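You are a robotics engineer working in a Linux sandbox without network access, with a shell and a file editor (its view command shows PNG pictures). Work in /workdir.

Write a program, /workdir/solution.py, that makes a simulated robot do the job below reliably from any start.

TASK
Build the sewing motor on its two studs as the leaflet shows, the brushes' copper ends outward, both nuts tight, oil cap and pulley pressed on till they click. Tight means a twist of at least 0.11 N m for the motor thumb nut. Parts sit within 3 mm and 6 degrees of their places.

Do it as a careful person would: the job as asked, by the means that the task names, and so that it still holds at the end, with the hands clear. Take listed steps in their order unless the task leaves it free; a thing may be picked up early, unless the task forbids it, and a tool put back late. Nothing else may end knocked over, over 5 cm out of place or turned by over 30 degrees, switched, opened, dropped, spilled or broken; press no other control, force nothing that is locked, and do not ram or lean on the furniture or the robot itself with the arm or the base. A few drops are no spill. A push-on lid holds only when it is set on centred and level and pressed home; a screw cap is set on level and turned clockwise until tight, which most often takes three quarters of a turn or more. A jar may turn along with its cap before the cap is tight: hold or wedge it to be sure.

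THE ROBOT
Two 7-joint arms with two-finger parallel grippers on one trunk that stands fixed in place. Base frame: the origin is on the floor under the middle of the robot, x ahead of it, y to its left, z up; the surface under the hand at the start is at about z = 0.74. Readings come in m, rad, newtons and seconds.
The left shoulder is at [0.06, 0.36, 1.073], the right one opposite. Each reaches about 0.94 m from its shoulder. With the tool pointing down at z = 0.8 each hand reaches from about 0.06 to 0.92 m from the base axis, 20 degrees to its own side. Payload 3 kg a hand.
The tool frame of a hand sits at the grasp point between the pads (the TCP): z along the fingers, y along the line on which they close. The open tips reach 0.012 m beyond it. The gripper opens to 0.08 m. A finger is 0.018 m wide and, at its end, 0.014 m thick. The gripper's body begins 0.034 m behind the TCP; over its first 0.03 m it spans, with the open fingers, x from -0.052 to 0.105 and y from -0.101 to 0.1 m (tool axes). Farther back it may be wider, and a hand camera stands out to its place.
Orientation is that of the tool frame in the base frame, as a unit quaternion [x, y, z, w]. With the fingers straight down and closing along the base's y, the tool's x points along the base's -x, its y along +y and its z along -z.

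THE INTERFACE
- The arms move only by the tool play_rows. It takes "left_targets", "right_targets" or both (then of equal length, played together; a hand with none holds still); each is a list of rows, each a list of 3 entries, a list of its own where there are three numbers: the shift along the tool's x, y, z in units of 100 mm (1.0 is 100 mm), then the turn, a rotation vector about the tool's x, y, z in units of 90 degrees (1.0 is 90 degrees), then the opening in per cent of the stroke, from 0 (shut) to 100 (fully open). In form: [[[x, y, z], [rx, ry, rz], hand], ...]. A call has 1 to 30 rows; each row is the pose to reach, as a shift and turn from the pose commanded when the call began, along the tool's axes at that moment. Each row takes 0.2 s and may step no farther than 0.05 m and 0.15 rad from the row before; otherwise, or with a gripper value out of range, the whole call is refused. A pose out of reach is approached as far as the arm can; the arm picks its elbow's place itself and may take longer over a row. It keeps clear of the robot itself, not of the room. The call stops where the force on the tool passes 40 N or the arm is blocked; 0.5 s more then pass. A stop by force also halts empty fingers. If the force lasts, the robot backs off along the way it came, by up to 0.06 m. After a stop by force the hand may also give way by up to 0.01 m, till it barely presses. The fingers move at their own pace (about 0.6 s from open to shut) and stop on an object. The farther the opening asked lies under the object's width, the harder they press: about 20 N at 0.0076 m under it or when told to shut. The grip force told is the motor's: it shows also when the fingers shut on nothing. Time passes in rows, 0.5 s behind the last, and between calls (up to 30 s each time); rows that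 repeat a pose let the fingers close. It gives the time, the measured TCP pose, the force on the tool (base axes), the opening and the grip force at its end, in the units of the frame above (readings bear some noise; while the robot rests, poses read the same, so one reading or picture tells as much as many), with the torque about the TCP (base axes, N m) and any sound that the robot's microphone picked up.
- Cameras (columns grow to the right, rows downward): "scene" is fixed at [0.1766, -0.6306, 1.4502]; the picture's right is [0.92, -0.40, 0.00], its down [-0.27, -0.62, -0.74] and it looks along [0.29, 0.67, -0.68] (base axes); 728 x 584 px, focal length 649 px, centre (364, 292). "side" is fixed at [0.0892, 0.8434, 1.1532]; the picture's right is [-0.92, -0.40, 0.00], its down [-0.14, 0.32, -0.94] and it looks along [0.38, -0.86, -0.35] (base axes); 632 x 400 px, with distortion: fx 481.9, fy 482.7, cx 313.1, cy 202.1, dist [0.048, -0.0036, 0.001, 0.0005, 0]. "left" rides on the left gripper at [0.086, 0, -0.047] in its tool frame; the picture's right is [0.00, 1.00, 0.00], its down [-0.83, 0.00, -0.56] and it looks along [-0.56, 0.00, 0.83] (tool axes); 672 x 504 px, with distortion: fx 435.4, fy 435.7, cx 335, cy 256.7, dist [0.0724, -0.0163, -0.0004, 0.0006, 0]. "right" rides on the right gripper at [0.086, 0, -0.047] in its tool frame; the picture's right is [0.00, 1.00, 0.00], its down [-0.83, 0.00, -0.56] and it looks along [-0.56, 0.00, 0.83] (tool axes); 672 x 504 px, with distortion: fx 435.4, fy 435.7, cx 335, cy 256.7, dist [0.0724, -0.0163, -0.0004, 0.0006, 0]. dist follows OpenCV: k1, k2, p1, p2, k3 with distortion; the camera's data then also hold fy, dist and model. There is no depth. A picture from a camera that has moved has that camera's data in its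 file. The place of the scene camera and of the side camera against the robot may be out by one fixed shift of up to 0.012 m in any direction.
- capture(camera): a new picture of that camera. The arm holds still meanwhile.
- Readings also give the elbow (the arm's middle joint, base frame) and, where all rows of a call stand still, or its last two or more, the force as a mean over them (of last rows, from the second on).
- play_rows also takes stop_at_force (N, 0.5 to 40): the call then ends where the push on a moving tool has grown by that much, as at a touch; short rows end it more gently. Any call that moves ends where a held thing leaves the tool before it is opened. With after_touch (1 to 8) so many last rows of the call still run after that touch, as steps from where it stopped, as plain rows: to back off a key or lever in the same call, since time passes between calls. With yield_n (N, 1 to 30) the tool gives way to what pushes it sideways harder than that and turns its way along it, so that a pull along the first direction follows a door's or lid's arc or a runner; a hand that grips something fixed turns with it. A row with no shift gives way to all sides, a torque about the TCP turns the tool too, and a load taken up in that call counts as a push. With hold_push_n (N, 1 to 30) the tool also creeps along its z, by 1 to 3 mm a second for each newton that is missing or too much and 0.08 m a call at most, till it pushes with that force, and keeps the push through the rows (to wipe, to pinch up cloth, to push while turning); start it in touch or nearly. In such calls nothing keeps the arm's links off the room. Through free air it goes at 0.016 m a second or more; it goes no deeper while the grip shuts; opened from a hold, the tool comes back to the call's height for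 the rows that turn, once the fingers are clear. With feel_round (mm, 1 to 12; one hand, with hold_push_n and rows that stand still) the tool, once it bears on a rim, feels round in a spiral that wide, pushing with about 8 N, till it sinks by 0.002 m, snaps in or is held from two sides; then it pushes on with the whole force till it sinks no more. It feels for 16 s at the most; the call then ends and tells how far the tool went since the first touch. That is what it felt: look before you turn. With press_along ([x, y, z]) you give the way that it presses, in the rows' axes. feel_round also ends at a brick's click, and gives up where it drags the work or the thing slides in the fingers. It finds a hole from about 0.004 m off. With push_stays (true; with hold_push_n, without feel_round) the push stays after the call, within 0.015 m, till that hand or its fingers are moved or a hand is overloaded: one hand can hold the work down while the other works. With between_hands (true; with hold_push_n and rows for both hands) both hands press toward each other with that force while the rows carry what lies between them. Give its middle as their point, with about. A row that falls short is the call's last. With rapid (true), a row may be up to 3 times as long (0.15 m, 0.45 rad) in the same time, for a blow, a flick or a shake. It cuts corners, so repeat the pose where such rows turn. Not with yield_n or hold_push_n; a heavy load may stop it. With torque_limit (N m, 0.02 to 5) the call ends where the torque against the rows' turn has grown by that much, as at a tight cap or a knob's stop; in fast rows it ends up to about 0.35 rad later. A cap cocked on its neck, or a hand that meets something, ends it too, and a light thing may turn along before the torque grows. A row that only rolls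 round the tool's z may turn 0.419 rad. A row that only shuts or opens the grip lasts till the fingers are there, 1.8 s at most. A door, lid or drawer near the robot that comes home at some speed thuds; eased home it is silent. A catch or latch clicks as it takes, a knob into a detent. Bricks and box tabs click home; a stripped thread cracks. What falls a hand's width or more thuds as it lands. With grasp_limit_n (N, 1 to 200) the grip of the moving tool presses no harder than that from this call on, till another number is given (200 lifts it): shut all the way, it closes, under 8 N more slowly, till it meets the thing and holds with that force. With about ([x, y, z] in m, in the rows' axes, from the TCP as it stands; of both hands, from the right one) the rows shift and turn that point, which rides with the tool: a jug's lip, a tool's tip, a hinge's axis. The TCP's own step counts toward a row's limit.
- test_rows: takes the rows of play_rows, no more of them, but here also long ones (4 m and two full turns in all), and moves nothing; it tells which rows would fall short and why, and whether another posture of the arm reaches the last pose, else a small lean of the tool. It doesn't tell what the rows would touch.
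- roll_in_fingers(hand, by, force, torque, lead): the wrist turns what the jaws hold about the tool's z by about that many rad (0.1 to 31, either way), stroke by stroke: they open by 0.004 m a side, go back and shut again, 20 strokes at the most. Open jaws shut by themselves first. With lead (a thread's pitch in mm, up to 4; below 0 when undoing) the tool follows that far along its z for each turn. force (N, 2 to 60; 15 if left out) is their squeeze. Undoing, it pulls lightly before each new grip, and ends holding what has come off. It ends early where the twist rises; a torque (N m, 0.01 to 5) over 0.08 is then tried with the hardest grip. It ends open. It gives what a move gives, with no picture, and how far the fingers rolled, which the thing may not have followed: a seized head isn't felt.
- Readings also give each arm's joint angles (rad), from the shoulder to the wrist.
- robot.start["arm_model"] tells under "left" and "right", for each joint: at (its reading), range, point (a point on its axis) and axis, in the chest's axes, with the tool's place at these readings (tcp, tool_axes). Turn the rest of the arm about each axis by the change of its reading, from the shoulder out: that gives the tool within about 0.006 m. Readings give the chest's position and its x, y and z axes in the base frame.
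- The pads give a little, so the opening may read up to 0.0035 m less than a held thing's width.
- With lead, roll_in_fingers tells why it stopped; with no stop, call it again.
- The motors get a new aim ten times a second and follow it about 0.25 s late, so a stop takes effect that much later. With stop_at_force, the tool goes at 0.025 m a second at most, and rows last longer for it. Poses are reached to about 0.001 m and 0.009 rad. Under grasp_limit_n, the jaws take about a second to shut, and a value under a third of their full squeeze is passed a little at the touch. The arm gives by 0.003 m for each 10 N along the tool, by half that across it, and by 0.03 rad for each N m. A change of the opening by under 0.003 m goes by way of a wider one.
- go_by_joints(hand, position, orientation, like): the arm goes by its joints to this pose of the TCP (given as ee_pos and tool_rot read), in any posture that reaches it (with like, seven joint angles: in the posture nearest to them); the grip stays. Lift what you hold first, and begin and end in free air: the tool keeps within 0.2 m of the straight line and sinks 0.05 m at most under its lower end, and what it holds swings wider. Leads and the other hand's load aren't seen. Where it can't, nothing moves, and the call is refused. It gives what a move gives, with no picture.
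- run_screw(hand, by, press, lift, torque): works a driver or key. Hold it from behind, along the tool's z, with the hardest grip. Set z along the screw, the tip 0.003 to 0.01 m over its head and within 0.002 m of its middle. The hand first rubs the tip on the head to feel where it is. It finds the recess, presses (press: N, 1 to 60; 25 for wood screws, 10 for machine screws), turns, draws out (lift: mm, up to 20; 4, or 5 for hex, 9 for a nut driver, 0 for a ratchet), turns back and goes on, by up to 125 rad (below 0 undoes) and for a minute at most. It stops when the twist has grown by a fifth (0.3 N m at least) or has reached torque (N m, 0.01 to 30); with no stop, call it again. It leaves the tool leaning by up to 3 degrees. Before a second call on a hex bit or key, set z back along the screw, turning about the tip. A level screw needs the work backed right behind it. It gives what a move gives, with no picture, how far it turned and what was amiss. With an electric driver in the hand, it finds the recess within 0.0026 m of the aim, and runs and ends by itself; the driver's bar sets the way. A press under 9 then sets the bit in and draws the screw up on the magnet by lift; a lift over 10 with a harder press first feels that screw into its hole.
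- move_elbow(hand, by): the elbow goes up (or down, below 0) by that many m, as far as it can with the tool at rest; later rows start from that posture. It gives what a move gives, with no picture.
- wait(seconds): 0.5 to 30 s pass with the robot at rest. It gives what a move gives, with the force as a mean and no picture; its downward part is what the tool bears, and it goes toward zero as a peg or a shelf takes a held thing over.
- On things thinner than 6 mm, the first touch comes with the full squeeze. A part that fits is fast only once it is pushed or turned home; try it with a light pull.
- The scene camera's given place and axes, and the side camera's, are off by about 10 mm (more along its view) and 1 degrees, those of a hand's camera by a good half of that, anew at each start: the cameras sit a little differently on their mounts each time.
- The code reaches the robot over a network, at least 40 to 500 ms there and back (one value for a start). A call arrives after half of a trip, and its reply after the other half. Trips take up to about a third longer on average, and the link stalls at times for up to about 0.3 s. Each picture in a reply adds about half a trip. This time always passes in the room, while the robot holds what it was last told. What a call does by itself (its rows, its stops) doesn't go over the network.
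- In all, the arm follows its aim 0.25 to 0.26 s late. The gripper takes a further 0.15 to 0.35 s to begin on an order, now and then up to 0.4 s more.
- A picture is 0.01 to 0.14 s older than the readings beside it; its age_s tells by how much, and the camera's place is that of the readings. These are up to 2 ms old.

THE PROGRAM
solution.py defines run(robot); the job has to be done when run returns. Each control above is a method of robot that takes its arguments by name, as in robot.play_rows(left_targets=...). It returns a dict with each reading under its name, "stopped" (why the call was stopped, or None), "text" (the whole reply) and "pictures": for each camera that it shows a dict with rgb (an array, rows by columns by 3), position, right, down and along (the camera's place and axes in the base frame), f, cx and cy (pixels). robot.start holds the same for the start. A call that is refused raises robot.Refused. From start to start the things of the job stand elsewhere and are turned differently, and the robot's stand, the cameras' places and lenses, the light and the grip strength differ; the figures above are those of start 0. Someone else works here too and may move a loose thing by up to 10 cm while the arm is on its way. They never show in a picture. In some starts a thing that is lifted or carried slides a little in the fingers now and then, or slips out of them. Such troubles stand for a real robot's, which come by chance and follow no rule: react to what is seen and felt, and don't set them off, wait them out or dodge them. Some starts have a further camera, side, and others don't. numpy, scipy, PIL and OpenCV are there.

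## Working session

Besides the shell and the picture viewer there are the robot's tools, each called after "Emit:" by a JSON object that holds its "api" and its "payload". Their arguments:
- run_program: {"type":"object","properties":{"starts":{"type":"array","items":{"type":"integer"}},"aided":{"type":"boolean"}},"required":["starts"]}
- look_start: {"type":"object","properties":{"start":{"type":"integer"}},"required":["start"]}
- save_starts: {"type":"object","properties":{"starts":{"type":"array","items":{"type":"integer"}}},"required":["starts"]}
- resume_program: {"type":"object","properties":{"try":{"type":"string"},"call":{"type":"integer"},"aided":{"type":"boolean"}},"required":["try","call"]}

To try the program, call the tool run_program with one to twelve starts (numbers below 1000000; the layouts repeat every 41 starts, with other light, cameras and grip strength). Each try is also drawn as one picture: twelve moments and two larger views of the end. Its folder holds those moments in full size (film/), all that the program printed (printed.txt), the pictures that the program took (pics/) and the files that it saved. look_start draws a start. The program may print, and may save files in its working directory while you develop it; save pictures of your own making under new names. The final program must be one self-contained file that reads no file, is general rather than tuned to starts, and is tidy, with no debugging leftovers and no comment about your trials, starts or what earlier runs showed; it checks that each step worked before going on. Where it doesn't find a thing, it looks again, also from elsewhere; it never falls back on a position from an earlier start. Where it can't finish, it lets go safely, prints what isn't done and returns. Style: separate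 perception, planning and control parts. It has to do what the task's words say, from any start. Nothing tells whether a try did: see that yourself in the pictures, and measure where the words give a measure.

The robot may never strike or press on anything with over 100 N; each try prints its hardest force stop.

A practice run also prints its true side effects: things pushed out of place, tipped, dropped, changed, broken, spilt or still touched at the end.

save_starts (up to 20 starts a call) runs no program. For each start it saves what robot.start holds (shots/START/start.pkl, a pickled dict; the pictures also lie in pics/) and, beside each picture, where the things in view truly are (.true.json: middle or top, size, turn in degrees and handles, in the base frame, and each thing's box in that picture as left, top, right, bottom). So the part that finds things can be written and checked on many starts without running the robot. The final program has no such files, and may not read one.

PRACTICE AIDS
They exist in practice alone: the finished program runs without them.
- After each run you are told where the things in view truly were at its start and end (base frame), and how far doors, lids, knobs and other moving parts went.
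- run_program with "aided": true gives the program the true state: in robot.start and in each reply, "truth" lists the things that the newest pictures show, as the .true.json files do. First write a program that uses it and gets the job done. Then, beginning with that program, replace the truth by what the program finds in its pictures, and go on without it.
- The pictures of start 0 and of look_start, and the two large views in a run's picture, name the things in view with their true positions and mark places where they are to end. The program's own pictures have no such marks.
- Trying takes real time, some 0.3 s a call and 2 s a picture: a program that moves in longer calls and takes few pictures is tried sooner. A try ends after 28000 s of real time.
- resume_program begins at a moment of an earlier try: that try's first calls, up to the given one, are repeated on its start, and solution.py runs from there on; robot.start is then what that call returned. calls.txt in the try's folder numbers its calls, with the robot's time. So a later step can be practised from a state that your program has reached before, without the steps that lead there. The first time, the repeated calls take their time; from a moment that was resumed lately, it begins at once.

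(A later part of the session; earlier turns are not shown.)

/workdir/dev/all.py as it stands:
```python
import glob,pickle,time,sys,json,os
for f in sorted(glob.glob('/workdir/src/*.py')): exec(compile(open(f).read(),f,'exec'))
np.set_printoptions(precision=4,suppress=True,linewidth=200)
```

```bash
cd /workdir; ls; ls src dev runs; wc -l src/*.py solution.py
```

```text
dev
pics
runs
shots
solution.py
src
start0
dev:
__pycache__
all.py
ba.py
cal1.py
cal2.py
cal3.py
cal4.py
head.py
lib0.py
lib1.py
lib2.py
m0.pkl
mock0.py
mont.py
reach.py
sh.py
shapes0.py
stats.py
t1.py
tool.py

runs:
003_start0
004_start0
005_start0
006_start0
007_start0
008_start0
009_start19
009_start2
009_start3
009_start4
009_start5
009_start6
010_start0
011_start0
012_start0
013_start0
014_start0
015_start0
016_start0
017_start0

src:
a_head.py
b_geom.py
c_kit.py
d_view.py
f_kin.py
g_room.py
h_route.py
k_arm.py
   19 src/a_head.py
  213 src/b_geom.py
   13 src/c_kit.py
  131 src/d_view.py
   99 src/f_kin.py
   97 src/g_room.py
   86 src/h_route.py
  101 src/k_arm.py
   35 solution.py
  794 total
```

```bash
cd /workdir; cat src/a_head.py src/b_geom.py src/c_kit.py src/d_view.py
```

```text
"""Builds the sewing motor on its two studs, in the order of the leaflet.

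Sections: geometry (frames and part shapes), perception (pictures, finding and measuring parts),
planning (reach and clearance), control (arm moves) and the job itself.
Lengths are in metres; the part drawings are in millimetres.
"""
import functools
import itertools

import cv2
import numpy as np
from scipy import ndimage
from scipy.spatial.transform import Rotation

MM = 0.001
DEG = np.pi / 180
TABLE_Z = 0.740
BOARD_Z = 0.752
X, Y, Z = np.eye(3)


# ======================================================================================
# Geometry: frames
# ======================================================================================

def unit(v):
    v = np.asarray(v, float)
    return v / np.maximum(np.linalg.norm(v, axis=-1, keepdims=True), 1e-12)


def turn(vector):
    return Rotation.from_rotvec(vector).as_matrix()


def turn_vector(R):
    return Rotation.from_matrix(R).as_rotvec()


def frame(p=(0, 0, 0), R=None):
    T = np.eye(4)
    T[:3, 3] = p
    if R is not None:
        T[:3, :3] = R
    return T


def upright(p, yaw=0.0):
    return frame(p, turn(Z * yaw))


def inverse(T):
    return frame(-T[:3, :3].T @ T[:3, 3], T[:3, :3].T)


def apply(T, points):
    return np.asarray(points) @ T[:3, :3].T + T[:3, 3]


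def shifted(T, by):
    return frame(T[:3, 3] + by, T[:3, :3])


def nudged(T, step):
    """T after a shift step[:3] and a turn step[3:] about its own origin, both in the outer axes."""
    return frame(T[:3, 3] + step[:3], turn(step[3:]) @ T[:3, :3])


def gap_between(A, B):
    """Distance and angle between two frames."""
    return (np.linalg.norm(A[:3, 3] - B[:3, 3]), np.linalg.norm(turn_vector(A[:3, :3].T @ B[:3, :3])))


def yaw_of(T):
    return np.arctan2(T[1, 0], T[0, 0])


def tilt_of(T):
    return np.arccos(np.clip(T[2, 2], -1, 1))


def wrap(angle, period=2 * np.pi):
    return (angle + period / 2) % period - period / 2


def swing(a, b):
    """The smallest turn that takes direction a to direction b."""
    a, b = unit(a), unit(b)
    axis = np.cross(a, b)
    if np.linalg.norm(axis) < 1e-9 and a @ b < 0:
        return turn(np.pi * unit(np.cross(a, X if abs(a[0]) < 0.9 else Y)))
    return turn(unit(axis) * np.arctan2(np.linalg.norm(axis), a @ b))


def in_polygon(polygon, x, y):
    inside = np.zeros(np.shape(x), bool)
    for (x0, y0), (x1, y1) in zip(polygon, np.roll(polygon, -1, axis=0)):
        if y0 != y1:
            inside ^= ((y0 > y) != (y1 > y)) & (x < x0 + (y - y0) * (x1 - x0) / (y1 - y0))
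    return inside


# ======================================================================================
# Geometry: solids, drawn in millimetres
# ======================================================================================

def line_edge(a, b, pitch=1.5):
    """Points along a straight edge, each with its direction (n x 6)."""
    a, b = np.array(a, float), np.array(b, float)
    n = max(2, int(np.linalg.norm(b - a) / pitch))
    return np.c_[a + np.outer((np.arange(n) + 0.5) / n, b - a), np.tile(unit(b - a), (n, 1))]


def ring_edge(radius, z, at=(0, 0), pitch=1.5):
    n = max(20, int(2 * np.pi * radius / pitch))
    a = (np.arange(n) + 0.5) * 2 * np.pi / n
    return np.c_[at[0] + radius * np.cos(a), at[1] + radius * np.sin(a), np.full(n, z), -np.sin(a), np.cos(a), 0 * a]


def limb_edges(a, b, at, eye):
    """The two outlines, seen from eye, of the cone between the profile points a and b (radius, z)."""
    (r0, z0), (r1, z1) = a, b
    if abs(z1 - z0) < 2:
        return []
    d = eye[:2] - at
    cosine = (r0 + (r1 - r0) * (eye[2] - z0) / (z1 - z0)) / max(np.linalg.norm(d), 1e-9)
    if abs(cosine) >= 1:
        return []
    angles = np.arctan2(d[1], d[0]) + np.arccos(cosine) * np.array([1, -1])
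    return [line_edge([at[0] + r0 * np.cos(t), at[1] + r0 * np.sin(t), z0],
                      [at[0] + r1 * np.cos(t), at[1] + r1 * np.sin(t), z1]) for t in angles]


class Lathe:
    """A closed profile of (radius, z) points turned about a vertical axis; a third entry marks a smooth corner."""

    def __init__(self, profile, at=(0, 0)):
        self.profile = np.array([p[:2] for p in profile], float)
        self.at = np.array(at, float)
        self.rings = [ring_edge(p[0], p[1], at) for p in profile if len(p) == 2 and p[0] > 0]

    def edges(self, eye):
        out = list(self.rings)
        for a, b in zip(self.profile, self.profile[1:]):
            if b[1] > a[1] and max(a[0], b[0]) > 0:
                out += limb_edges(a, b, self.at, eye)
        return out

    def inside(self, P):
        return in_polygon(self.profile, np.hypot(P[:, 0] - self.at[0], P[:, 1] - self.at[1]), P[:, 2])


class Block:
    """A box, with its corners cut off by a round wall if radius is given, and with bores (x, y, radius, depth)."""

    def __init__(self, x, y, z, radius=None, bores=()):
        self.x, self.y, self.z, self.radius, self.bores = x, y, z, radius, bores
        edges = []
        for h in z:
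            edges += [line_edge([x[0], v, h], [x[1], v, h]) for v in y]
            edges += [line_edge([u, y[0], h], [u, y[1], h]) for u in x]
        corners = list(itertools.product(x, y))
        if radius:
            edges += [ring_edge(radius, h) for h in z]
            corners += [(s * np.sqrt(radius ** 2 - v * v), v) for v in y for s in (1, -1) if abs(v) < radius]
            corners += [(u, s * np.sqrt(radius ** 2 - u * u)) for u in x for s in (1, -1) if abs(u) < radius]
        edges += [line_edge([u, v, z[0]], [u, v, z[1]]) for u, v in corners]
        for u, v, r, depth in bores:
            edges += [ring_edge(r, z[1], (u, v)), ring_edge(r, z[1] - depth, (u, v))]
        self.fixed = self.within_outline(np.vstack(edges))

    def within_outline(self, E):
        return E[self.in_outline(E, 0.01)]

    def in_outline(self, P, margin=0.0):
        ok = np.ones(len(P), bool)
        for k, (low, high) in enumerate((self.x, self.y, self.z)):
            ok &= (P[:, k] > low - margin) & (P[:, k] < high + margin)
        if self.radius:
            ok &= np.hypot(P[:, 0], P[:, 1]) < self.radius + margin
        return ok

    def edges(self, eye):
        limbs = limb_edges((self.radius, self.z[0]), (self.radius, self.z[1]), np.zeros(2), eye) if self.radius else []
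        return [self.fixed] + [self.within_outline(E) for E in limbs]

    def inside(self, P):
        ok = self.in_outline(P)
        for u, v, r, depth in self.bores:
            ok &= (np.hypot(P[:, 0] - u, P[:, 1] - v) > r) | (P[:, 2] < self.z[1] - depth)
        return ok


class Shape:
    """A part: solids in its own frame. It tells which of its edges a camera sees."""

    SIGHT_STEPS = np.r_[0.4, 0.8, np.cumsum(np.linspace(0.6, 3.5, 64)) + 0.8]

    def __init__(self, *solids):
        self.solids = solids
        self.points = np.vstack([E[:, :3] for s in solids for E in s.edges(np.array([0, 0, 1e6]))]) * MM
        self.low, self.high = self.points.min(0), self.points.max(0)
        self.middle = (self.low + self.high) / 2
        self.radius = np.linalg.norm(self.points - self.middle, axis=1).max()

    def skin(self):
        """Points spread over the surface, some 3 mm apart."""
        axes = [np.arange(low + 0.3 * MM, high, 3 * MM) for low, high in zip(self.low, self.high)]
        grid = np.stack(np.meshgrid(*axes, indexing="ij"), -1)
        solid = self.inside(grid.reshape(-1, 3)).reshape(grid.shape[:3])
        return np.vstack([self.points[::2], grid[solid & ~ndimage.binary_erosion(solid)]])

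    def inside(self, points):
        near = np.flatnonzero(np.all((points > self.low) & (points < self.high), axis=1))
        out = np.zeros(len(points), bool)
        P = points[near] / MM
        for solid in self.solids:
            out[near] |= solid.inside(P)
        return out

    def hides(self, points, eye):
        """For each point, whether this shape stands between it and the eye (own frame)."""
        ways = unit(eye - points)
        skip = np.maximum(0, np.sum((self.middle - points) * ways, axis=1) - self.radius)
        steps = skip[:, None] + self.SIGHT_STEPS[self.SIGHT_STEPS * MM < 2 * self.radius] * MM
        probes = points[:, None] + steps[..., None] * ways[:, None]
        return self.inside(probes.reshape(-1, 3)).reshape(steps.shape).any(axis=1)

    def seen_edges(self, eye):
        E = np.vstack([E for solid in self.solids for E in solid.edges(eye / MM)])
        E[:, :3] *= MM
        return E[~self.hides(E[:, :3], eye)]


# ======================================================================================
# The kit
# ======================================================================================
FULL_OPENING = 0.08
BOARD_HALF = np.array([0.153, 0.399])
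LEAFLET_HALF, LEAFLET_LEAN, LEAFLET_TOP = 0.2125, 22 * DEG, 1.02
BIN_FRONT, BIN_TOP = 0.05, 0.83
class Part:
    def __init__(self,shape,pose): self.shape,self.pose=shape,pose
    @property
    def middle(self): return apply(self.pose,self.shape.middle)


# ======================================================================================
# Perception: pictures and edge fitting
# ======================================================================================

CAMERA_PITCH = np.arctan2(0.5618, 0.8273)
CAMERA_MOUNT = frame([0.086, 0, -0.047], turn(Y * -CAMERA_PITCH) @ turn(Z * np.pi / 2))


class Camera:
    """A hand camera: where it sits in the tool frame."""

    def __init__(self, side):
        self.side = side
        self.mount = CAMERA_MOUNT


class View:
    """One picture from a hand camera, with its lens and the tool pose it was taken from."""

    def __init__(self, picture, camera, tcp, opening):
        self.rgb = np.asarray(picture["rgb"])
        self.camera, self.opening = camera, opening
        axes = Rotation.from_matrix(np.array([picture["right"], picture["down"], picture["along"]], float).T)
        self.read_tool = frame(tcp, axes.as_matrix() @ CAMERA_MOUNT[:3, :3].T)
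        self.tool = self.read_tool
        self.focal = np.array([picture["f"], picture.get("fy", picture["f"])])
        self.centre = np.array([picture["cx"], picture["cy"]])
        self.dist = np.array(picture.get("dist", np.zeros(5)), float)
        self.usable = np.zeros(self.rgb.shape[:2], np.uint8)
        self.usable[4:-3, 3:-3] = 1
        self._slopes = None

    @property
    def pose(self):
        """The camera's frame: x right, y down, z along."""
        return self.tool @ self.camera.mount

    @property
    def eye(self):
        return self.pose[:3, 3]

    def project(self, points, pose=None):
        P = apply(inverse(self.pose if pose is None else pose), points)
        x, y = np.moveaxis(np.clip(P[..., :2] / np.maximum(P[..., 2:], 1e-3), -1.5, 1.5), -1, 0)
        k1, k2, p1, p2, k3 = self.dist
        r2 = x * x + y * y
        gain = 1 + r2 * (k1 + r2 * (k2 + r2 * k3))
        return np.stack([x * gain + 2 * p1 * x * y + p2 * (r2 + 2 * x * x),
                         y * gain + 2 * p2 * x * y + p1 * (r2 + 2 * y * y)], -1) * self.focal + self.centre

    def rays(self, pixels):
        K = np.array([[self.focal[0], 0, self.centre[0]], [0, self.focal[1], self.centre[1]], [0, 0, 1]])
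        flat = cv2.undistortPoints(np.array(pixels, float).reshape(-1, 1, 2), K, self.dist).reshape(-1, 2)
        return unit(np.c_[flat, np.ones(len(flat))] @ self.pose[:3, :3].T)

    def on_plane(self, pixels, z):
        rays = self.rays(pixels)
        return self.eye + rays * ((z - self.eye[2]) / np.minimum(rays[:, 2:], -1e-3))

    @staticmethod
    def sample(image, pixels):
        pixels = np.asarray(pixels, np.float32)
        flat = pixels.reshape(-1, 2)
        padded = np.zeros((max(1, -(-len(flat) // 1024)) * 1024, 2), np.float32)
        padded[:len(flat)] = flat
        out = cv2.remap(image, padded.reshape(-1, 1024, 2), None, cv2.INTER_LINEAR)
        return out.reshape((-1,) + image.shape[2:])[:len(flat)].reshape(pixels.shape[:-1] + image.shape[2:])

    def shows(self, pixels):
        return self.sample(self.usable, pixels) > 0

    def edge_strength(self, pixels, normals):
        """How sharply the colour changes across the normals at these pixels; about 1 for a plain edge."""
        if self._slopes is None:
            smooth = cv2.GaussianBlur(self.rgb.astype(np.float32), (0, 0), 0.7)
            scale = 0.045 * (cv2.GaussianBlur(smooth.mean(2), (0, 0), 6) + 45)[..., None]
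            self._slopes = [cv2.Scharr(smooth, cv2.CV_32F, *d) / (32 * scale) for d in ((1, 0), (0, 1))]
        gx, gy = (self.sample(g, pixels) for g in self._slopes)
        nx, ny = normals[..., :1], normals[..., 1:]
        across = np.sum((gx * nx + gy * ny) ** 2, -1)
        along = np.sum((gy * nx - gx * ny) ** 2, -1)
        return np.sqrt(np.maximum(across - 2 * along, 0) / 3)


class Outline:
    """The edges of a shape that one view should show, and where the picture has them."""

    def __init__(self, view, shape, pose, screens=(), most=600):
        self.view = view
        edges = shape.seen_edges(apply(inverse(pose), view.eye))
        edges = edges[view.shows(view.project(apply(pose, edges[:, :3])))]
        edges = edges[::1 + len(edges) // most]
        for other, place in screens:
            edges = edges[~other.hides(apply(inverse(place) @ pose, edges[:, :3]), apply(inverse(place), view.eye))]
        self.points, self.ways = edges[:, :3], edges[:, 3:]

    def placed(self, pose):
        pixels = self.view.project(apply(pose, self.points))
        ways = unit(self.view.project(apply(pose, self.points + 1e-4 * self.ways)) - pixels)
        return pixels, np.c_[-ways[:, 1], ways[:, 0]]

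    def match(self, pose, reach):
        """For each edge point: its normal, the nearest edge in the picture within reach pixels, and a weight."""
        pixels, normals = self.placed(pose)
        steps = np.arange(-reach - 1, reach + 1.01, 0.5)
        S = self.view.edge_strength(pixels[:, None] + steps[:, None] * normals[:, None], normals[:, None])
        peak = (S[:, 1:-1] >= S[:, :-2]) & (S[:, 1:-1] > S[:, 2:])
        merit = peak * S[:, 1:-1] / (S[:, 1:-1] + 1) * np.exp(-(steps[1:-1] / reach) ** 2)
        rows, k = np.arange(len(S)), merit.argmax(1) + 1
        before, best, after = S[rows, k - 1], S[rows, k], S[rows, k + 1]
        offset = steps[k] + 0.25 * np.clip((before - after) / np.minimum(before - 2 * best + after, -1e-6), -1, 1)
        weight = np.clip(best - 0.25, 0, 1) * (merit.max(1) > 0)
        return normals, pixels + offset[:, None] * normals, weight

    def support(self, pose):
        """For each edge point, how well the picture bears it out (0 to 1)."""
        normals, found, weight = self.match(pose, 2)
        miss = np.sum((found - self.placed(pose)[0]) * normals, 1)
        return weight * np.exp(-(miss / 1.2) ** 2)


def robust_step(misses, weights, slopes, scale, prior, offset):
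    """One Gauss-Newton step that plays down stray edges; prior is each unknown's spread about -offset."""
    step = np.zeros(slopes.shape[1])
    for _ in range(3):
        w = weights / (1 + ((misses - slopes @ step) / scale) ** 2) ** 2
        normal = slopes.T @ (slopes * w[:, None]) + np.diag(1 / prior ** 2)
        step = np.linalg.solve(normal, slopes.T @ (w * misses) - offset / prior ** 2)
    return step
```

```bash
cd /workdir; cat src/f_kin.py src/g_room.py src/h_route.py
```

```text
# ======================================================================================
# Planning: reach
# ======================================================================================

LEAST_SLACK = 0.06


def grip_axes(heading, lean=0.0):
    """Tool axes with the fingers down and the camera towards heading; a lean raises the camera's side."""
    return turn(Z * heading) @ turn(Y * -lean) @ np.diag([1.0, -1.0, -1.0])


class Chain:
    """The joints of one arm."""

    def __init__(self, model, chest):
        self.home = np.array(model["at"])
        self.low, self.high = np.array(model["range"]).T
        self.axes = unit(model["axis"])
        self.pivots = np.array(model["point"]) + chest
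        self.tool = frame(np.array(model["tcp"]) + chest, np.array(model["tool_axes"]).T)
        self.side = np.sign(self.pivots[0, 1])
        self.cross = np.array([np.cross(np.eye(3), a) for a in self.axes])

    def links(self, Q):
        """For postures Q (n x 7): how each link has moved from the home posture (n x 7 x 4 x 4)."""
        a = (Q - self.home)[..., None, None]
        steps = np.zeros(Q.shape + (4, 4))
        steps[..., :3, :3] = np.eye(3) + np.sin(a) * self.cross + (1 - np.cos(a)) * (self.cross @ self.cross)
        steps[..., :3, 3] = self.pivots - (steps[..., :3, :3] @ self.pivots[..., None])[..., 0]
        steps[..., 3, 3] = 1
        for k in range(1, 7):
            steps[:, k] = steps[:, k - 1] @ steps[:, k]
        return steps

    def tools(self, Q):
        return self.links(Q)[:, 6] @ self.tool

    def solve(self, poses, Q, rounds=25, ease=0.0):
        """Postures near Q that put the tool at poses, and which of them do; ease steers clear of the limits."""
        Q = np.array(Q, float)
        for k in range(rounds + 1):
            L = self.links(Q)
            T = L[:, 6] @ self.tool
            miss = np.c_[poses[:, :3, 3] - T[:, :3, 3], turn_vector(poses[:, :3, :3] @ T[:, :3, :3].transpose(0, 2, 1))]
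            if k == rounds or (not ease and np.abs(miss).max() < 1e-4):
                return Q, np.abs(miss).max(1) < 1e-3
            axes = (L[..., :3, :3] @ self.axes[..., None])[..., 0]
            pivots = (L[..., :3, :3] @ self.pivots[..., None])[..., 0] + L[..., :3, 3]
            J = np.concatenate([np.cross(axes, T[:, None, :3, 3] - pivots), axes], -1)
            pull = np.zeros_like(Q)
            if ease and k < rounds - 4:
                pull = ease * (np.maximum(self.low + 0.6 - Q, 0) - np.maximum(Q - self.high + 0.6, 0))
                pull[:, 2] -= 0.05 * ease * Q[:, 2]
            Jt = J.transpose(0, 2, 1)
            wanted = miss[..., None] - Jt @ pull[..., None]
            step = pull + (J @ np.linalg.solve(Jt @ J + 3e-4 * np.eye(6), wanted))[..., 0]
            step /= np.maximum(1, np.abs(step).max(1, keepdims=True) / 0.45)
            Q = np.clip(Q + step, self.low, self.high)

    def slack(self, Q):
        """How far the postures stay from the joints' limits and from a straight elbow."""
        return np.minimum(np.minimum(Q - self.low, self.high - Q).min(-1), Q[..., 3] - 0.45)

    def seeds(self, pose):
        """Elbow-up postures from which to look for a pose."""
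        way = pose[:3, 3] - 0.2 * pose[:3, 2] - self.pivots[0]
        bearing = -self.side * np.arctan2(way[1], way[0])
        spin = wrap(bearing + self.side * (yaw_of(pose) + np.pi) + 0.8) - 0.8
        spins = [spin] + [s for s in (spin - 2 * np.pi, spin + 2 * np.pi) if self.low[6] - 0.7 < s < self.high[6] + 0.7]
        return np.clip([[bearing - swivel, 0.3, swivel, 2.0, 0, 0.8, s] for s in spins for swivel in (0, 0.9, -0.9)],
                       self.low, self.high)

    def balls(self, Q):
        """Balls that cover the forearm and the wrist: their centres (n x m x 3) and radii."""
        L = self.links(Q)
        elbow, wrist, seventh = ((L[:, k, :3, :3] @ self.pivots[k]) + L[:, k, :3, 3] for k in (3, 5, 6))
        across = L[:, 5, :3, :3] @ self.axes[5]
        centres = [elbow, (2 * elbow + wrist) / 3, (elbow + 2 * wrist) / 3, wrist + 0.06 * across, wrist - 0.06 * across,
                   wrist, seventh + 0.1 * (L[:, 6, :3, :3] @ self.axes[6])]
        return np.stack(centres, 1), np.array([0.09, 0.085, 0.1, 0.07, 0.07, 0.07, 0.07])

    def postures(self, poses, now):
        """For each pose, a posture with room in all joints and near the present one, and its cost (inf: none)."""
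        seeds = [self.seeds(T) for T in poses]
        owner = np.repeat(np.arange(len(poses)), [len(s) for s in seeds])
        Q, ok = self.solve(poses[owner], np.vstack(seeds), rounds=18, ease=0.6)
        slack = self.slack(Q)
        cost = 6 * np.maximum(0.4 - slack, 0) + 0.3 * np.abs(Q[:, 2]) + 0.4 * np.abs(Q[:, 4]) + 0.12 * np.abs(Q - now).sum(1)
        cost[~ok | (slack < LEAST_SLACK)] = np.inf
        best = [np.flatnonzero(owner == k)[cost[owner == k].argmin()] for k in range(len(poses))]
        return Q[best], cost[best]

    def follows(self, poses, Q):
        """Postures near Q for poses close by, and which of them have room in all joints."""
        found, ok = self.solve(poses, np.broadcast_to(Q, (len(poses), 7)), rounds=12, ease=0.3)
        return found, ok & (self.slack(found) > LEAST_SLACK)


# ======================================================================================
# Planning: clearance
# ======================================================================================

def hand_boxes(opening):
    """The hand as boxes in its tool frame (n x 2 x 3); the first three are a finger, and y counts both ways."""
    h = opening / 2 / MM
    return MM * np.array([[(-9.5, h, -5), (9.5, h + 14.5, 12.2)],
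                          [(-10.5, h, -14), (10.5, h + 20.5, -5)],
                          [(-12, h, -34), (12, h + 26, -14)],
                          [(-23, 0, -90), (23, 104, -32)],
                          [(-55, 0, -85), (-23, 19, -42)],
                          [(78, 0, -95), (108, 17, -50)],
                          [(60, 0, -95), (114, 17, -60)],
                          [(23, 0, -105), (60, 9, -74)],
                          [(-39, 0, -110), (39, 39, -86)],
                          [(-52, 0, -200), (52, 52, -104)]])


def box_corners(boxes):
    picks = np.array(list(itertools.product((0, 1), repeat=3)))
    corners = np.where(picks, boxes[:, None, 1], boxes[:, None, 0]).reshape(-1, 3)
    return np.vstack([corners, corners * [1, -1, 1]])


def box_gap(boxes, points):
    """For sets of points (... x n x 3) in the tool frame: how far the nearest stays outside the boxes."""
    x, y, z = points[..., 0], np.abs(points[..., 1]), points[..., 2]
    gap = np.full(points.shape[:-2], np.inf)
    for low, high in boxes:
        out = np.maximum(np.maximum(low[0] - x, x - high[0]), np.maximum(low[2] - z, z - high[2]))
        out = np.maximum(out, np.maximum(low[1] - y if low[1] > 0 else -np.inf, y - high[1]))
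        gap = np.minimum(gap, out.min(-1, initial=np.inf))
    return gap


class Room:
    """The board, the leaflet behind it, the space left to the bins beside it, and the parts known so far."""

    def __init__(self):
        self.board = None
        self.leaflet = None
        self.parts = []

    def board_gap(self, points):
        """How far points lie outside the board's outline (below 0: within)."""
        return (np.abs(apply(inverse(self.board), points)[..., :2]) - BOARD_HALF).max(-1)

    def floor(self, points, spread=0.0):
        return np.where(self.board_gap(points) < spread, BOARD_Z, TABLE_Z)

    def headroom(self, points):
        """How far points stay from the fixed things; what isn't measured yet is given all the room it may need."""
        z = points[..., 2]
        if self.board is None:
            return z - LEAFLET_TOP
        x, y, _ = np.moveaxis(apply(inverse(self.board), points), -1, 0)
        beyond = np.abs(y) - BOARD_HALF[1]
        bins = np.minimum(np.maximum(np.maximum(BIN_FRONT - x, 0.003 - beyond), z - BIN_TOP),
                          np.maximum(0.14 - beyond, z - BIN_TOP + 0.02))
        foot, half = (self.board @ frame(X * (BOARD_HALF[0] + 0.025)), BOARD_HALF[1]) if self.leaflet is None else (self.leaflet, LEAFLET_HALF)
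        x, y, _ = np.moveaxis(apply(inverse(foot), points), -1, 0)
        leaflet = np.maximum((z - TABLE_Z) * np.sin(LEAFLET_LEAN) - x * np.cos(LEAFLET_LEAN), np.abs(y) - half) - 0.008
        return np.minimum(np.minimum(np.maximum(leaflet, z - LEAFLET_TOP), bins), z - self.floor(points, 1.5 * MM))

    def points(self, near, reach, ignore=()):
        """The surface points of the parts that come within reach of any of the places near."""
        clouds = [apply(p.pose, p.shape.skin) for p in self.parts if p not in ignore
                  and np.linalg.norm(near - p.middle, axis=-1).min() < reach + p.shape.radius]
        return np.vstack(clouds + [np.zeros((0, 3))]).astype(np.float32)

    def hand_gap(self, poses, opening, load=None, ignore=()):
        """For tool poses (n x 4 x 4): the room round the hand and its load (points in the tool frame)."""
        boxes = hand_boxes(opening)
        if load is not None:
            boxes = np.vstack([boxes, [[load.min(0) * [1, 0, 1], np.maximum(load.max(0), -load.min(0) * Y - 1 + Y)]]])
        R, p = poses[:, :3, :3], poses[:, None, :3, 3]
        gap = self.headroom(box_corners(boxes) @ R.transpose(0, 2, 1) + p).min(1)
        points = self.points(poses[:, :3, 3] - 0.07 * poses[:, :3, 2], 0.2, ignore)
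        lowest = (box_corners(boxes) @ R.transpose(0, 2, 1) + p)[..., 2].min(1)
        for k in np.flatnonzero(gap > -0.002):
            near = points[points[:, 2] > lowest[k] - 0.03]
            gap[k] = min(gap[k], 0.03, box_gap(boxes, (near - p[k].astype(np.float32)) @ R[k].astype(np.float32)))
        return gap

    def arm_gap(self, chain, Q, ignore=()):
        """For postures Q: the room round the forearm and the wrist."""
        centres, radii = chain.balls(Q)
        rim = centres[:, :, None] + radii[:, None, None] * unit([-Z, X - Z, X, Y - Z, -Y - Z])
        gap = self.headroom(rim).min((1, 2))
        tall = self.points(centres.reshape(-1, 3), radii.max() + 0.03, ignore)[::3]
        if len(tall):
            for k in range(len(Q)):
                gap[k] = min(gap[k], (np.linalg.norm(tall[:, None] - centres[k], axis=-1) - radii).min())
        return gap


# ======================================================================================
# Planning: routes and looks
# ======================================================================================

class Trouble(Exception):
    """A step went wrong in a way that a new attempt may cure."""


def line_between(A, B, count):
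    """Poses evenly spread from A (left out) to B."""
    step = np.r_[B[:3, 3] - A[:3, 3], turn_vector(B[:3, :3] @ A[:3, :3].T)]
    return np.array([nudged(A, step * k / count) for k in range(1, count + 1)])


def swing_is_clear(room, arm, start, end):
    """Whether the arm can go by its joints from one posture to another."""
    Q = start + np.linspace(0, 1, 8 + int(12 * np.abs(end - start).max()))[:, None] * (end - start)
    poses = arm.chain.tools(Q)
    path = poses[:, :3, 3]
    chord = unit(path[-1] - path[0])
    along = np.clip((path - path[0]) @ chord, 0, np.linalg.norm(path[-1] - path[0]))
    if np.linalg.norm(path - path[0] - along[:, None] * chord, axis=1).max() > 0.17 or path[:, 2].min() < min(path[0, 2], path[-1, 2]) - 0.04:
        return False
    wanted = np.clip(0.004 + 0.04 * np.minimum(np.abs(Q - start).max(1), np.abs(Q - end).max(1)), 0, 0.02)
    return bool(np.all(room.hand_gap(poses, arm.span, arm.load_points) > wanted) and np.all(room.arm_gap(arm.chain, Q) > 0))


def plan_route(room, arm, goal, posture):
    """Legs to the goal: (pose, None) goes straight, (pose, posture) goes by the joints."""
    def raised(pose, start, level):
        if level <= pose[2, 3] + 0.01:
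            return pose, start
        line = line_between(pose, shifted(pose, Z * (level - pose[2, 3])), 4)
        Q, ok = arm.chain.follows(line, start)
        gap = room.hand_gap(line, arm.span, arm.load_points)
        return (line[-1], Q[-1]) if ok.all() and gap.min() > 0.002 else None

    levels = (0, 0.86, 0.93, 0.99, 1.06, 1.13)
    ups = {level: raised(arm.aim, arm.joints, level) for level in levels}
    downs = {level: raised(goal, posture, level) for level in levels}
    pairs = [(ups[a], downs[b]) for a, b in sorted(itertools.product(levels, repeat=2), key=lambda ab: (max(ab), sum(ab)))
             if ups[a] and downs[b] and (a == 0 or ups[a][0] is not arm.aim) and (b == 0 or downs[b][0] is not goal)]

    def legs(up, down, via=()):
        return [(up[0], None)] * (up[0] is not arm.aim) + list(via) + [down] + [(goal, None)] * (down[0] is not goal)

    for up, down in pairs:
        if swing_is_clear(room, arm, up[1], down[1]):
            return legs(up, down)
    for up, down in pairs[::-1][:6]:
        for lift in (0, 0.12, 0.25):
            middle = (up[1] + down[1]) / 2 - lift * np.eye(7)[1]
            if swing_is_clear(room, arm, up[1], middle) and swing_is_clear(room, arm, middle, down[1]):
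                return legs(up, down, [(arm.chain.tools(middle[None])[0], middle)])
    raise Trouble("no clear way for the %s arm" % arm.side)


def pose_that_sees(point, distance, heading, slant):
    """The tool pose whose camera sees point from distance, looking slant away from straight down."""
    R = grip_axes(heading, CAMERA_PITCH - slant)
    return frame(point - R @ (CAMERA_MOUNT[:3, 3] + distance * CAMERA_MOUNT[:3, 2]), R)


def first_clear(room, arm, poses, costs, margin=0.015):
    """The cheapest of the poses that the arm reaches with room to spare: (cost, pose, posture) or None."""
    poses = np.array(poses)
    Q, cost = arm.chain.postures(poses, arm.joints)
    cost = cost + costs
    for k in np.argsort(cost)[:np.isfinite(cost).sum()]:
        if room.hand_gap(poses[k:k + 1], arm.span, arm.load_points)[0] > margin and room.arm_gap(arm.chain, Q[k:k + 1])[0] > 0.005:
            return cost[k], poses[k], Q[k]
    return None


def plan_look(room, arm, point, distance, headings, slant=0.0):
    """A look at point, as near to the wish as the arm allows: (cost, pose, posture) or None."""
    for turns, slants, backs in (((0,), (0,), (0,)), ((0, -25, 25), (0, -15, 15), (0, 0.04)),
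                                 ((0, -50, 50, -90, 90, 135, -135, 180), (0, -20, 20, 35), (0, 0.05, 0.12))):
        options = list(itertools.product(headings, turns, slants, backs))
        poses = [pose_that_sees(point, distance + back, heading + t * DEG, slant + s * DEG) for heading, t, s, back in options]
        found = first_clear(room, arm, poses, [abs(t) / 25 + abs(s) / 12 + back / 0.04 for _, t, s, back in options])
        if found:
            return found
    return None
```

```bash
cd /workdir; cat src/k_arm.py solution.py dev/all.py dev/mock0.py
```

```text
# ======================================================================================
# Control: one arm
# ======================================================================================

class Arm:
    """Moves one arm, and keeps its last readings, the pose it was told (aim) and what it holds."""

    def __init__(self, robot, side):
        self.robot, self.side = robot, side
        self.chain = Chain(robot.start["arm_model"][side], np.array(robot.start["chest position"]))
        self.camera = Camera(side)
        self.read(robot.start)
        self.aim = self.pose
        self.opening = min(self.width, FULL_OPENING)
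        self.load = None
        self.parked = False

    def read(self, reply):
        self.pose = frame(reply[self.side + "_ee_pos"], Rotation.from_quat(reply[self.side + "_tool_rot"]).as_matrix())
        self.joints = np.array(reply[self.side + "_joint angles"])
        self.force = np.array(reply.get(self.side + "_mean force", reply[self.side + "_force"]))
        self.torque = np.array(reply[self.side + "_wrist_torque"])
        self.width = reply[self.side + "_width"]
        self.stopped = reply.get("stopped")
        self.heard = " ".join(line for line in reply.get("text", "").splitlines() if line.startswith("heard"))

    @property
    def span(self):
        """The opening to reckon with for clearance."""
        return self.width if self.load else self.opening

    @property
    def load_points(self):
        return apply(self.load.in_hand, self.load.shape.points) if self.load else None

    def play(self, rows, **options):
        """Plays rows of (pose, opening); True if they all ran."""
        base = inverse(self.aim)
        targets = [[list((base @ pose)[:3, 3] / 0.1), list(turn_vector((base @ pose)[:3, :3]) / (np.pi / 2)),
                    float(np.clip(100 * opening / FULL_OPENING, 0, 100))] for pose, opening in rows]
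        start = self.aim
        self.read(self.robot.play_rows(**{self.side + "_targets": targets}, **options))
        self.aim, self.opening = rows[-1]
        self.parked = False
        distance, angle = gap_between(self.aim, self.pose)
        pressing = np.linalg.norm(self.force) > 4
        if self.stopped or (not pressing and (distance > 0.004 or angle > 0.03)):
            unturned = gap_between(start, self.aim)[1] < 1e-6 and angle < 0.03
            self.aim = frame(self.pose[:3, 3], (start if unturned else self.pose)[:3, :3])
            return False
        return True

    def move(self, target, pace=0.045, rest=0, opening=None, **options):
        """Goes straight to target in rows of pace metres, then rests for some rows; True if it got there."""
        opening = self.opening if opening is None else opening
        distance, angle = gap_between(self.aim, target)
        line = line_between(self.aim, target, int(max(1, np.ceil(distance / pace), np.ceil(angle / 0.14))))
        rows = [(pose, opening) for pose in line] + [(target, opening)] * rest
        return all(self.play(rows[k:k + 30], **options) for k in range(0, len(rows), 30))

    def go(self, target, **options):
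        if not self.move(target, **options):
            raise Trouble("the %s arm didn't get there (%s)" % (self.side, self.stopped or "out of reach"))

    def grip(self, opening):
        self.play([(self.aim, opening)])

    def wait(self, seconds=0.5):
        self.read(self.robot.wait(seconds=seconds))

    def travel(self, room, goal, posture):
        """Goes to goal by a route that keeps clear of the room."""
        for pose, joints in plan_route(room, self, goal, posture):
            if joints is None:
                self.go(pose)
                continue
            try:
                self.read(self.robot.go_by_joints(hand=self.side, position=list(pose[:3, 3]), like=list(joints),
                                                  orientation=list(Rotation.from_matrix(pose[:3, :3]).as_quat())))
            except self.robot.Refused as refusal:
                raise Trouble("the %s arm refused a move: %s" % (self.side, refusal))
            self.parked = False
            self.aim = self.pose if self.stopped else pose
            if self.stopped:
                raise Trouble("the %s arm was stopped on its way (%s)" % (self.side, self.stopped))

    def park(self, room):
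        """Swings out to its own side, where the other arm doesn't come."""
        if not self.parked:
            place = self.chain.pivots[0] * [1, 1, 0] + [0.3, 0.3 * self.chain.side, 1.13]
            found = first_clear(room, self, [frame(place, grip_axes(h * DEG)) for h in range(0, 360, 45)], 0)
            self.travel(room, *found[1:])
            self.parked = True

    def look(self):
        """A picture, once the arm has come to rest."""
        self.wait()
        picture = self.robot.capture(camera=self.side)["pictures"][self.side]
        return View(picture, self.camera, self.pose[:3, 3], self.width)
exec(open('/workdir/dev/all.py').read()); exec(open('/workdir/dev/shapes0.py').read())
def run(robot):
    t0=time.time(); room=Room(); arms={s:Arm(robot,s) for s in ('left','right')}; out=[]; things={}
    def snap(a,tag):
        a.wait(); r=robot.capture(camera=a.side); c=dict(r['pictures'][a.side]); c['rgb']=cv2.imencode('.png',c['rgb'])[1]
        c.update(tcp=a.pose,aim=a.aim,hand=a.side,width=a.width,tag=tag,truth=r['truth']); out.append(c)
        for t in r['truth']:
            for k in [k for k,u in things.items() if k[0]==t['name'] and np.linalg.norm(np.array(u['centre'])-t['centre'])<0.004]: del things[k]
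            things[(t['name'],tuple(t['centre']))]=t
    def see(a,tag,*args):
        f=plan_look(room,a,*args)
        if f is None: print('no look',tag); return
        try: a.travel(room,*f[1:]); snap(a,tag)
        except Trouble as e: print(tag,e)
    for a in arms.values(): a.move(shifted(a.aim,Z*(1.14-a.aim[2,3])))
    for a in arms.values(): see(a,'high',np.array([0.52,0.2*a.chain.side,BOARD_Z]),0.54,[np.pi],8*DEG)
    get=lambda n:[t for k,t in things.items() if k[0]==n]
    room.board=frame(np.array(get('cooling fan')[0]['centre'])*[1,1,0]+[0.015,0.125,BOARD_Z])
    b=get('lower end shield')[0]; base=Part(base2(hp=22,hf=32,hc=42,st=26.5),upright([*b['centre'][:2],b['foot_top_z'][0]],b['yaw']*DEG)); room.parts=[base]
    rng=np.random.default_rng(int(b['yaw'])+400)
    for a,o in ((arms['left'],arms['right']),(arms['right'],arms['left'])):
        o.park(room); s=a.chain.side
        for x,y in ((-0.09,0.33),(0.10,0.33),(0.10,0.11),(-0.09,0.11)): see(a,'mid',apply(room.board,[x,s*y,0]),0.33,[0,np.pi])
        for k in range(4): see(a,'base',apply(base.pose,[0,0,0.04]),0.22,[yaw_of(base.pose)+(25+90*k)*DEG],CAMERA_PITCH)
        todo=[t for k,t in things.items() if not any(n in k[0] for n in ('lower','board','leaflet')) and max(t['size'])<0.13 and (t['centre'][1]-room.board[1,3])*s>0]
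        done=[u['centre'] for c in out for u in [c.get('of')] if u]
        for t in sorted(todo,key=lambda t:s*t['centre'][1]):
            pegged=any(n in t['name'] for n in ('wick','fan','washer','sleeve'))
            if pegged and rng.random()<0.8: continue
            h=rng.uniform(0,6.28); odd=t['tilt']>3
            for k in range(2 if odd else 1):
                n=len(out); see(a,'near',np.array(t['centre']),0.16+0.6*max(0,t['size'][0]-0.03),[h+2.2*k],CAMERA_PITCH if k==0 else 10*DEG)
                if len(out)>n: out[-1]['of']=t
    pickle.dump(out,open('data.pkl','wb'))
    print(len(out),round(time.time()-t0),'s real; cpu',round(time.process_time()))
import glob,pickle,time,sys,json,os
for f in sorted(glob.glob('/workdir/src/*.py')): exec(compile(open(f).read(),f,'exec'))
np.set_printoptions(precision=4,suppress=True,linewidth=200)
import pickle,numpy as np,sys,time
exec(open('/workdir/dev/all.py').read())
sys.path.insert(0,'/workdir/dev'); from stats import truth
class Mock:
    class Refused(Exception): pass
    def __init__(s,k):
        s.start=pickle.load(open(f'/workdir/shots/{k}/start.pkl','rb')); s.st=dict(s.start); s.k=k; s.n=0
        s.C={h:Chain(s.start['arm_model'][h],np.array(s.start['chest position'])) for h in ('left','right')}
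    def T(s,h): return frame(s.st[h+'_ee_pos'],Rotation.from_quat(s.st[h+'_tool_rot']).as_matrix())
    def set(s,h,T,q):
        Q,ok=s.C[h].solve(T[None],np.array([q]),ease=0.2)
        if not ok[0]: T=s.C[h].tools(Q)[0]; print('short')
        s.st[h+'_ee_pos']=T[:3,3]; s.st[h+'_tool_rot']=Rotation.from_matrix(T[:3,:3]).as_quat(); s.st[h+'_joint angles']=Q[0]
    def play_rows(s,**kw):
        h='left' if 'left_targets' in kw else 'right'; r=kw[h+'_targets'][-1]; s.n+=1
        s.set(h,s.T(h)@frame(np.array(r[0])*0.1,turn(np.array(r[1])*np.pi/2)),s.st[h+'_joint angles']); return s.st
    def go_by_joints(s,hand,position,orientation,like): s.n+=1; s.set(hand,frame(position,Rotation.from_quat(orientation).as_matrix()),like); return s.st
    def wait(s,seconds): return s.st
    def capture(s,camera): return dict(pictures=s.start['pictures'],truth=truth(s.k))
if __name__=='__main__':
    import os; g={}; exec(open('/workdir/solution.py').read(),g); os.chdir('/tmp')
    for k in map(int,sys.argv[1:]):
        m=Mock(k); g['run'](m); print(k,m.n)
```

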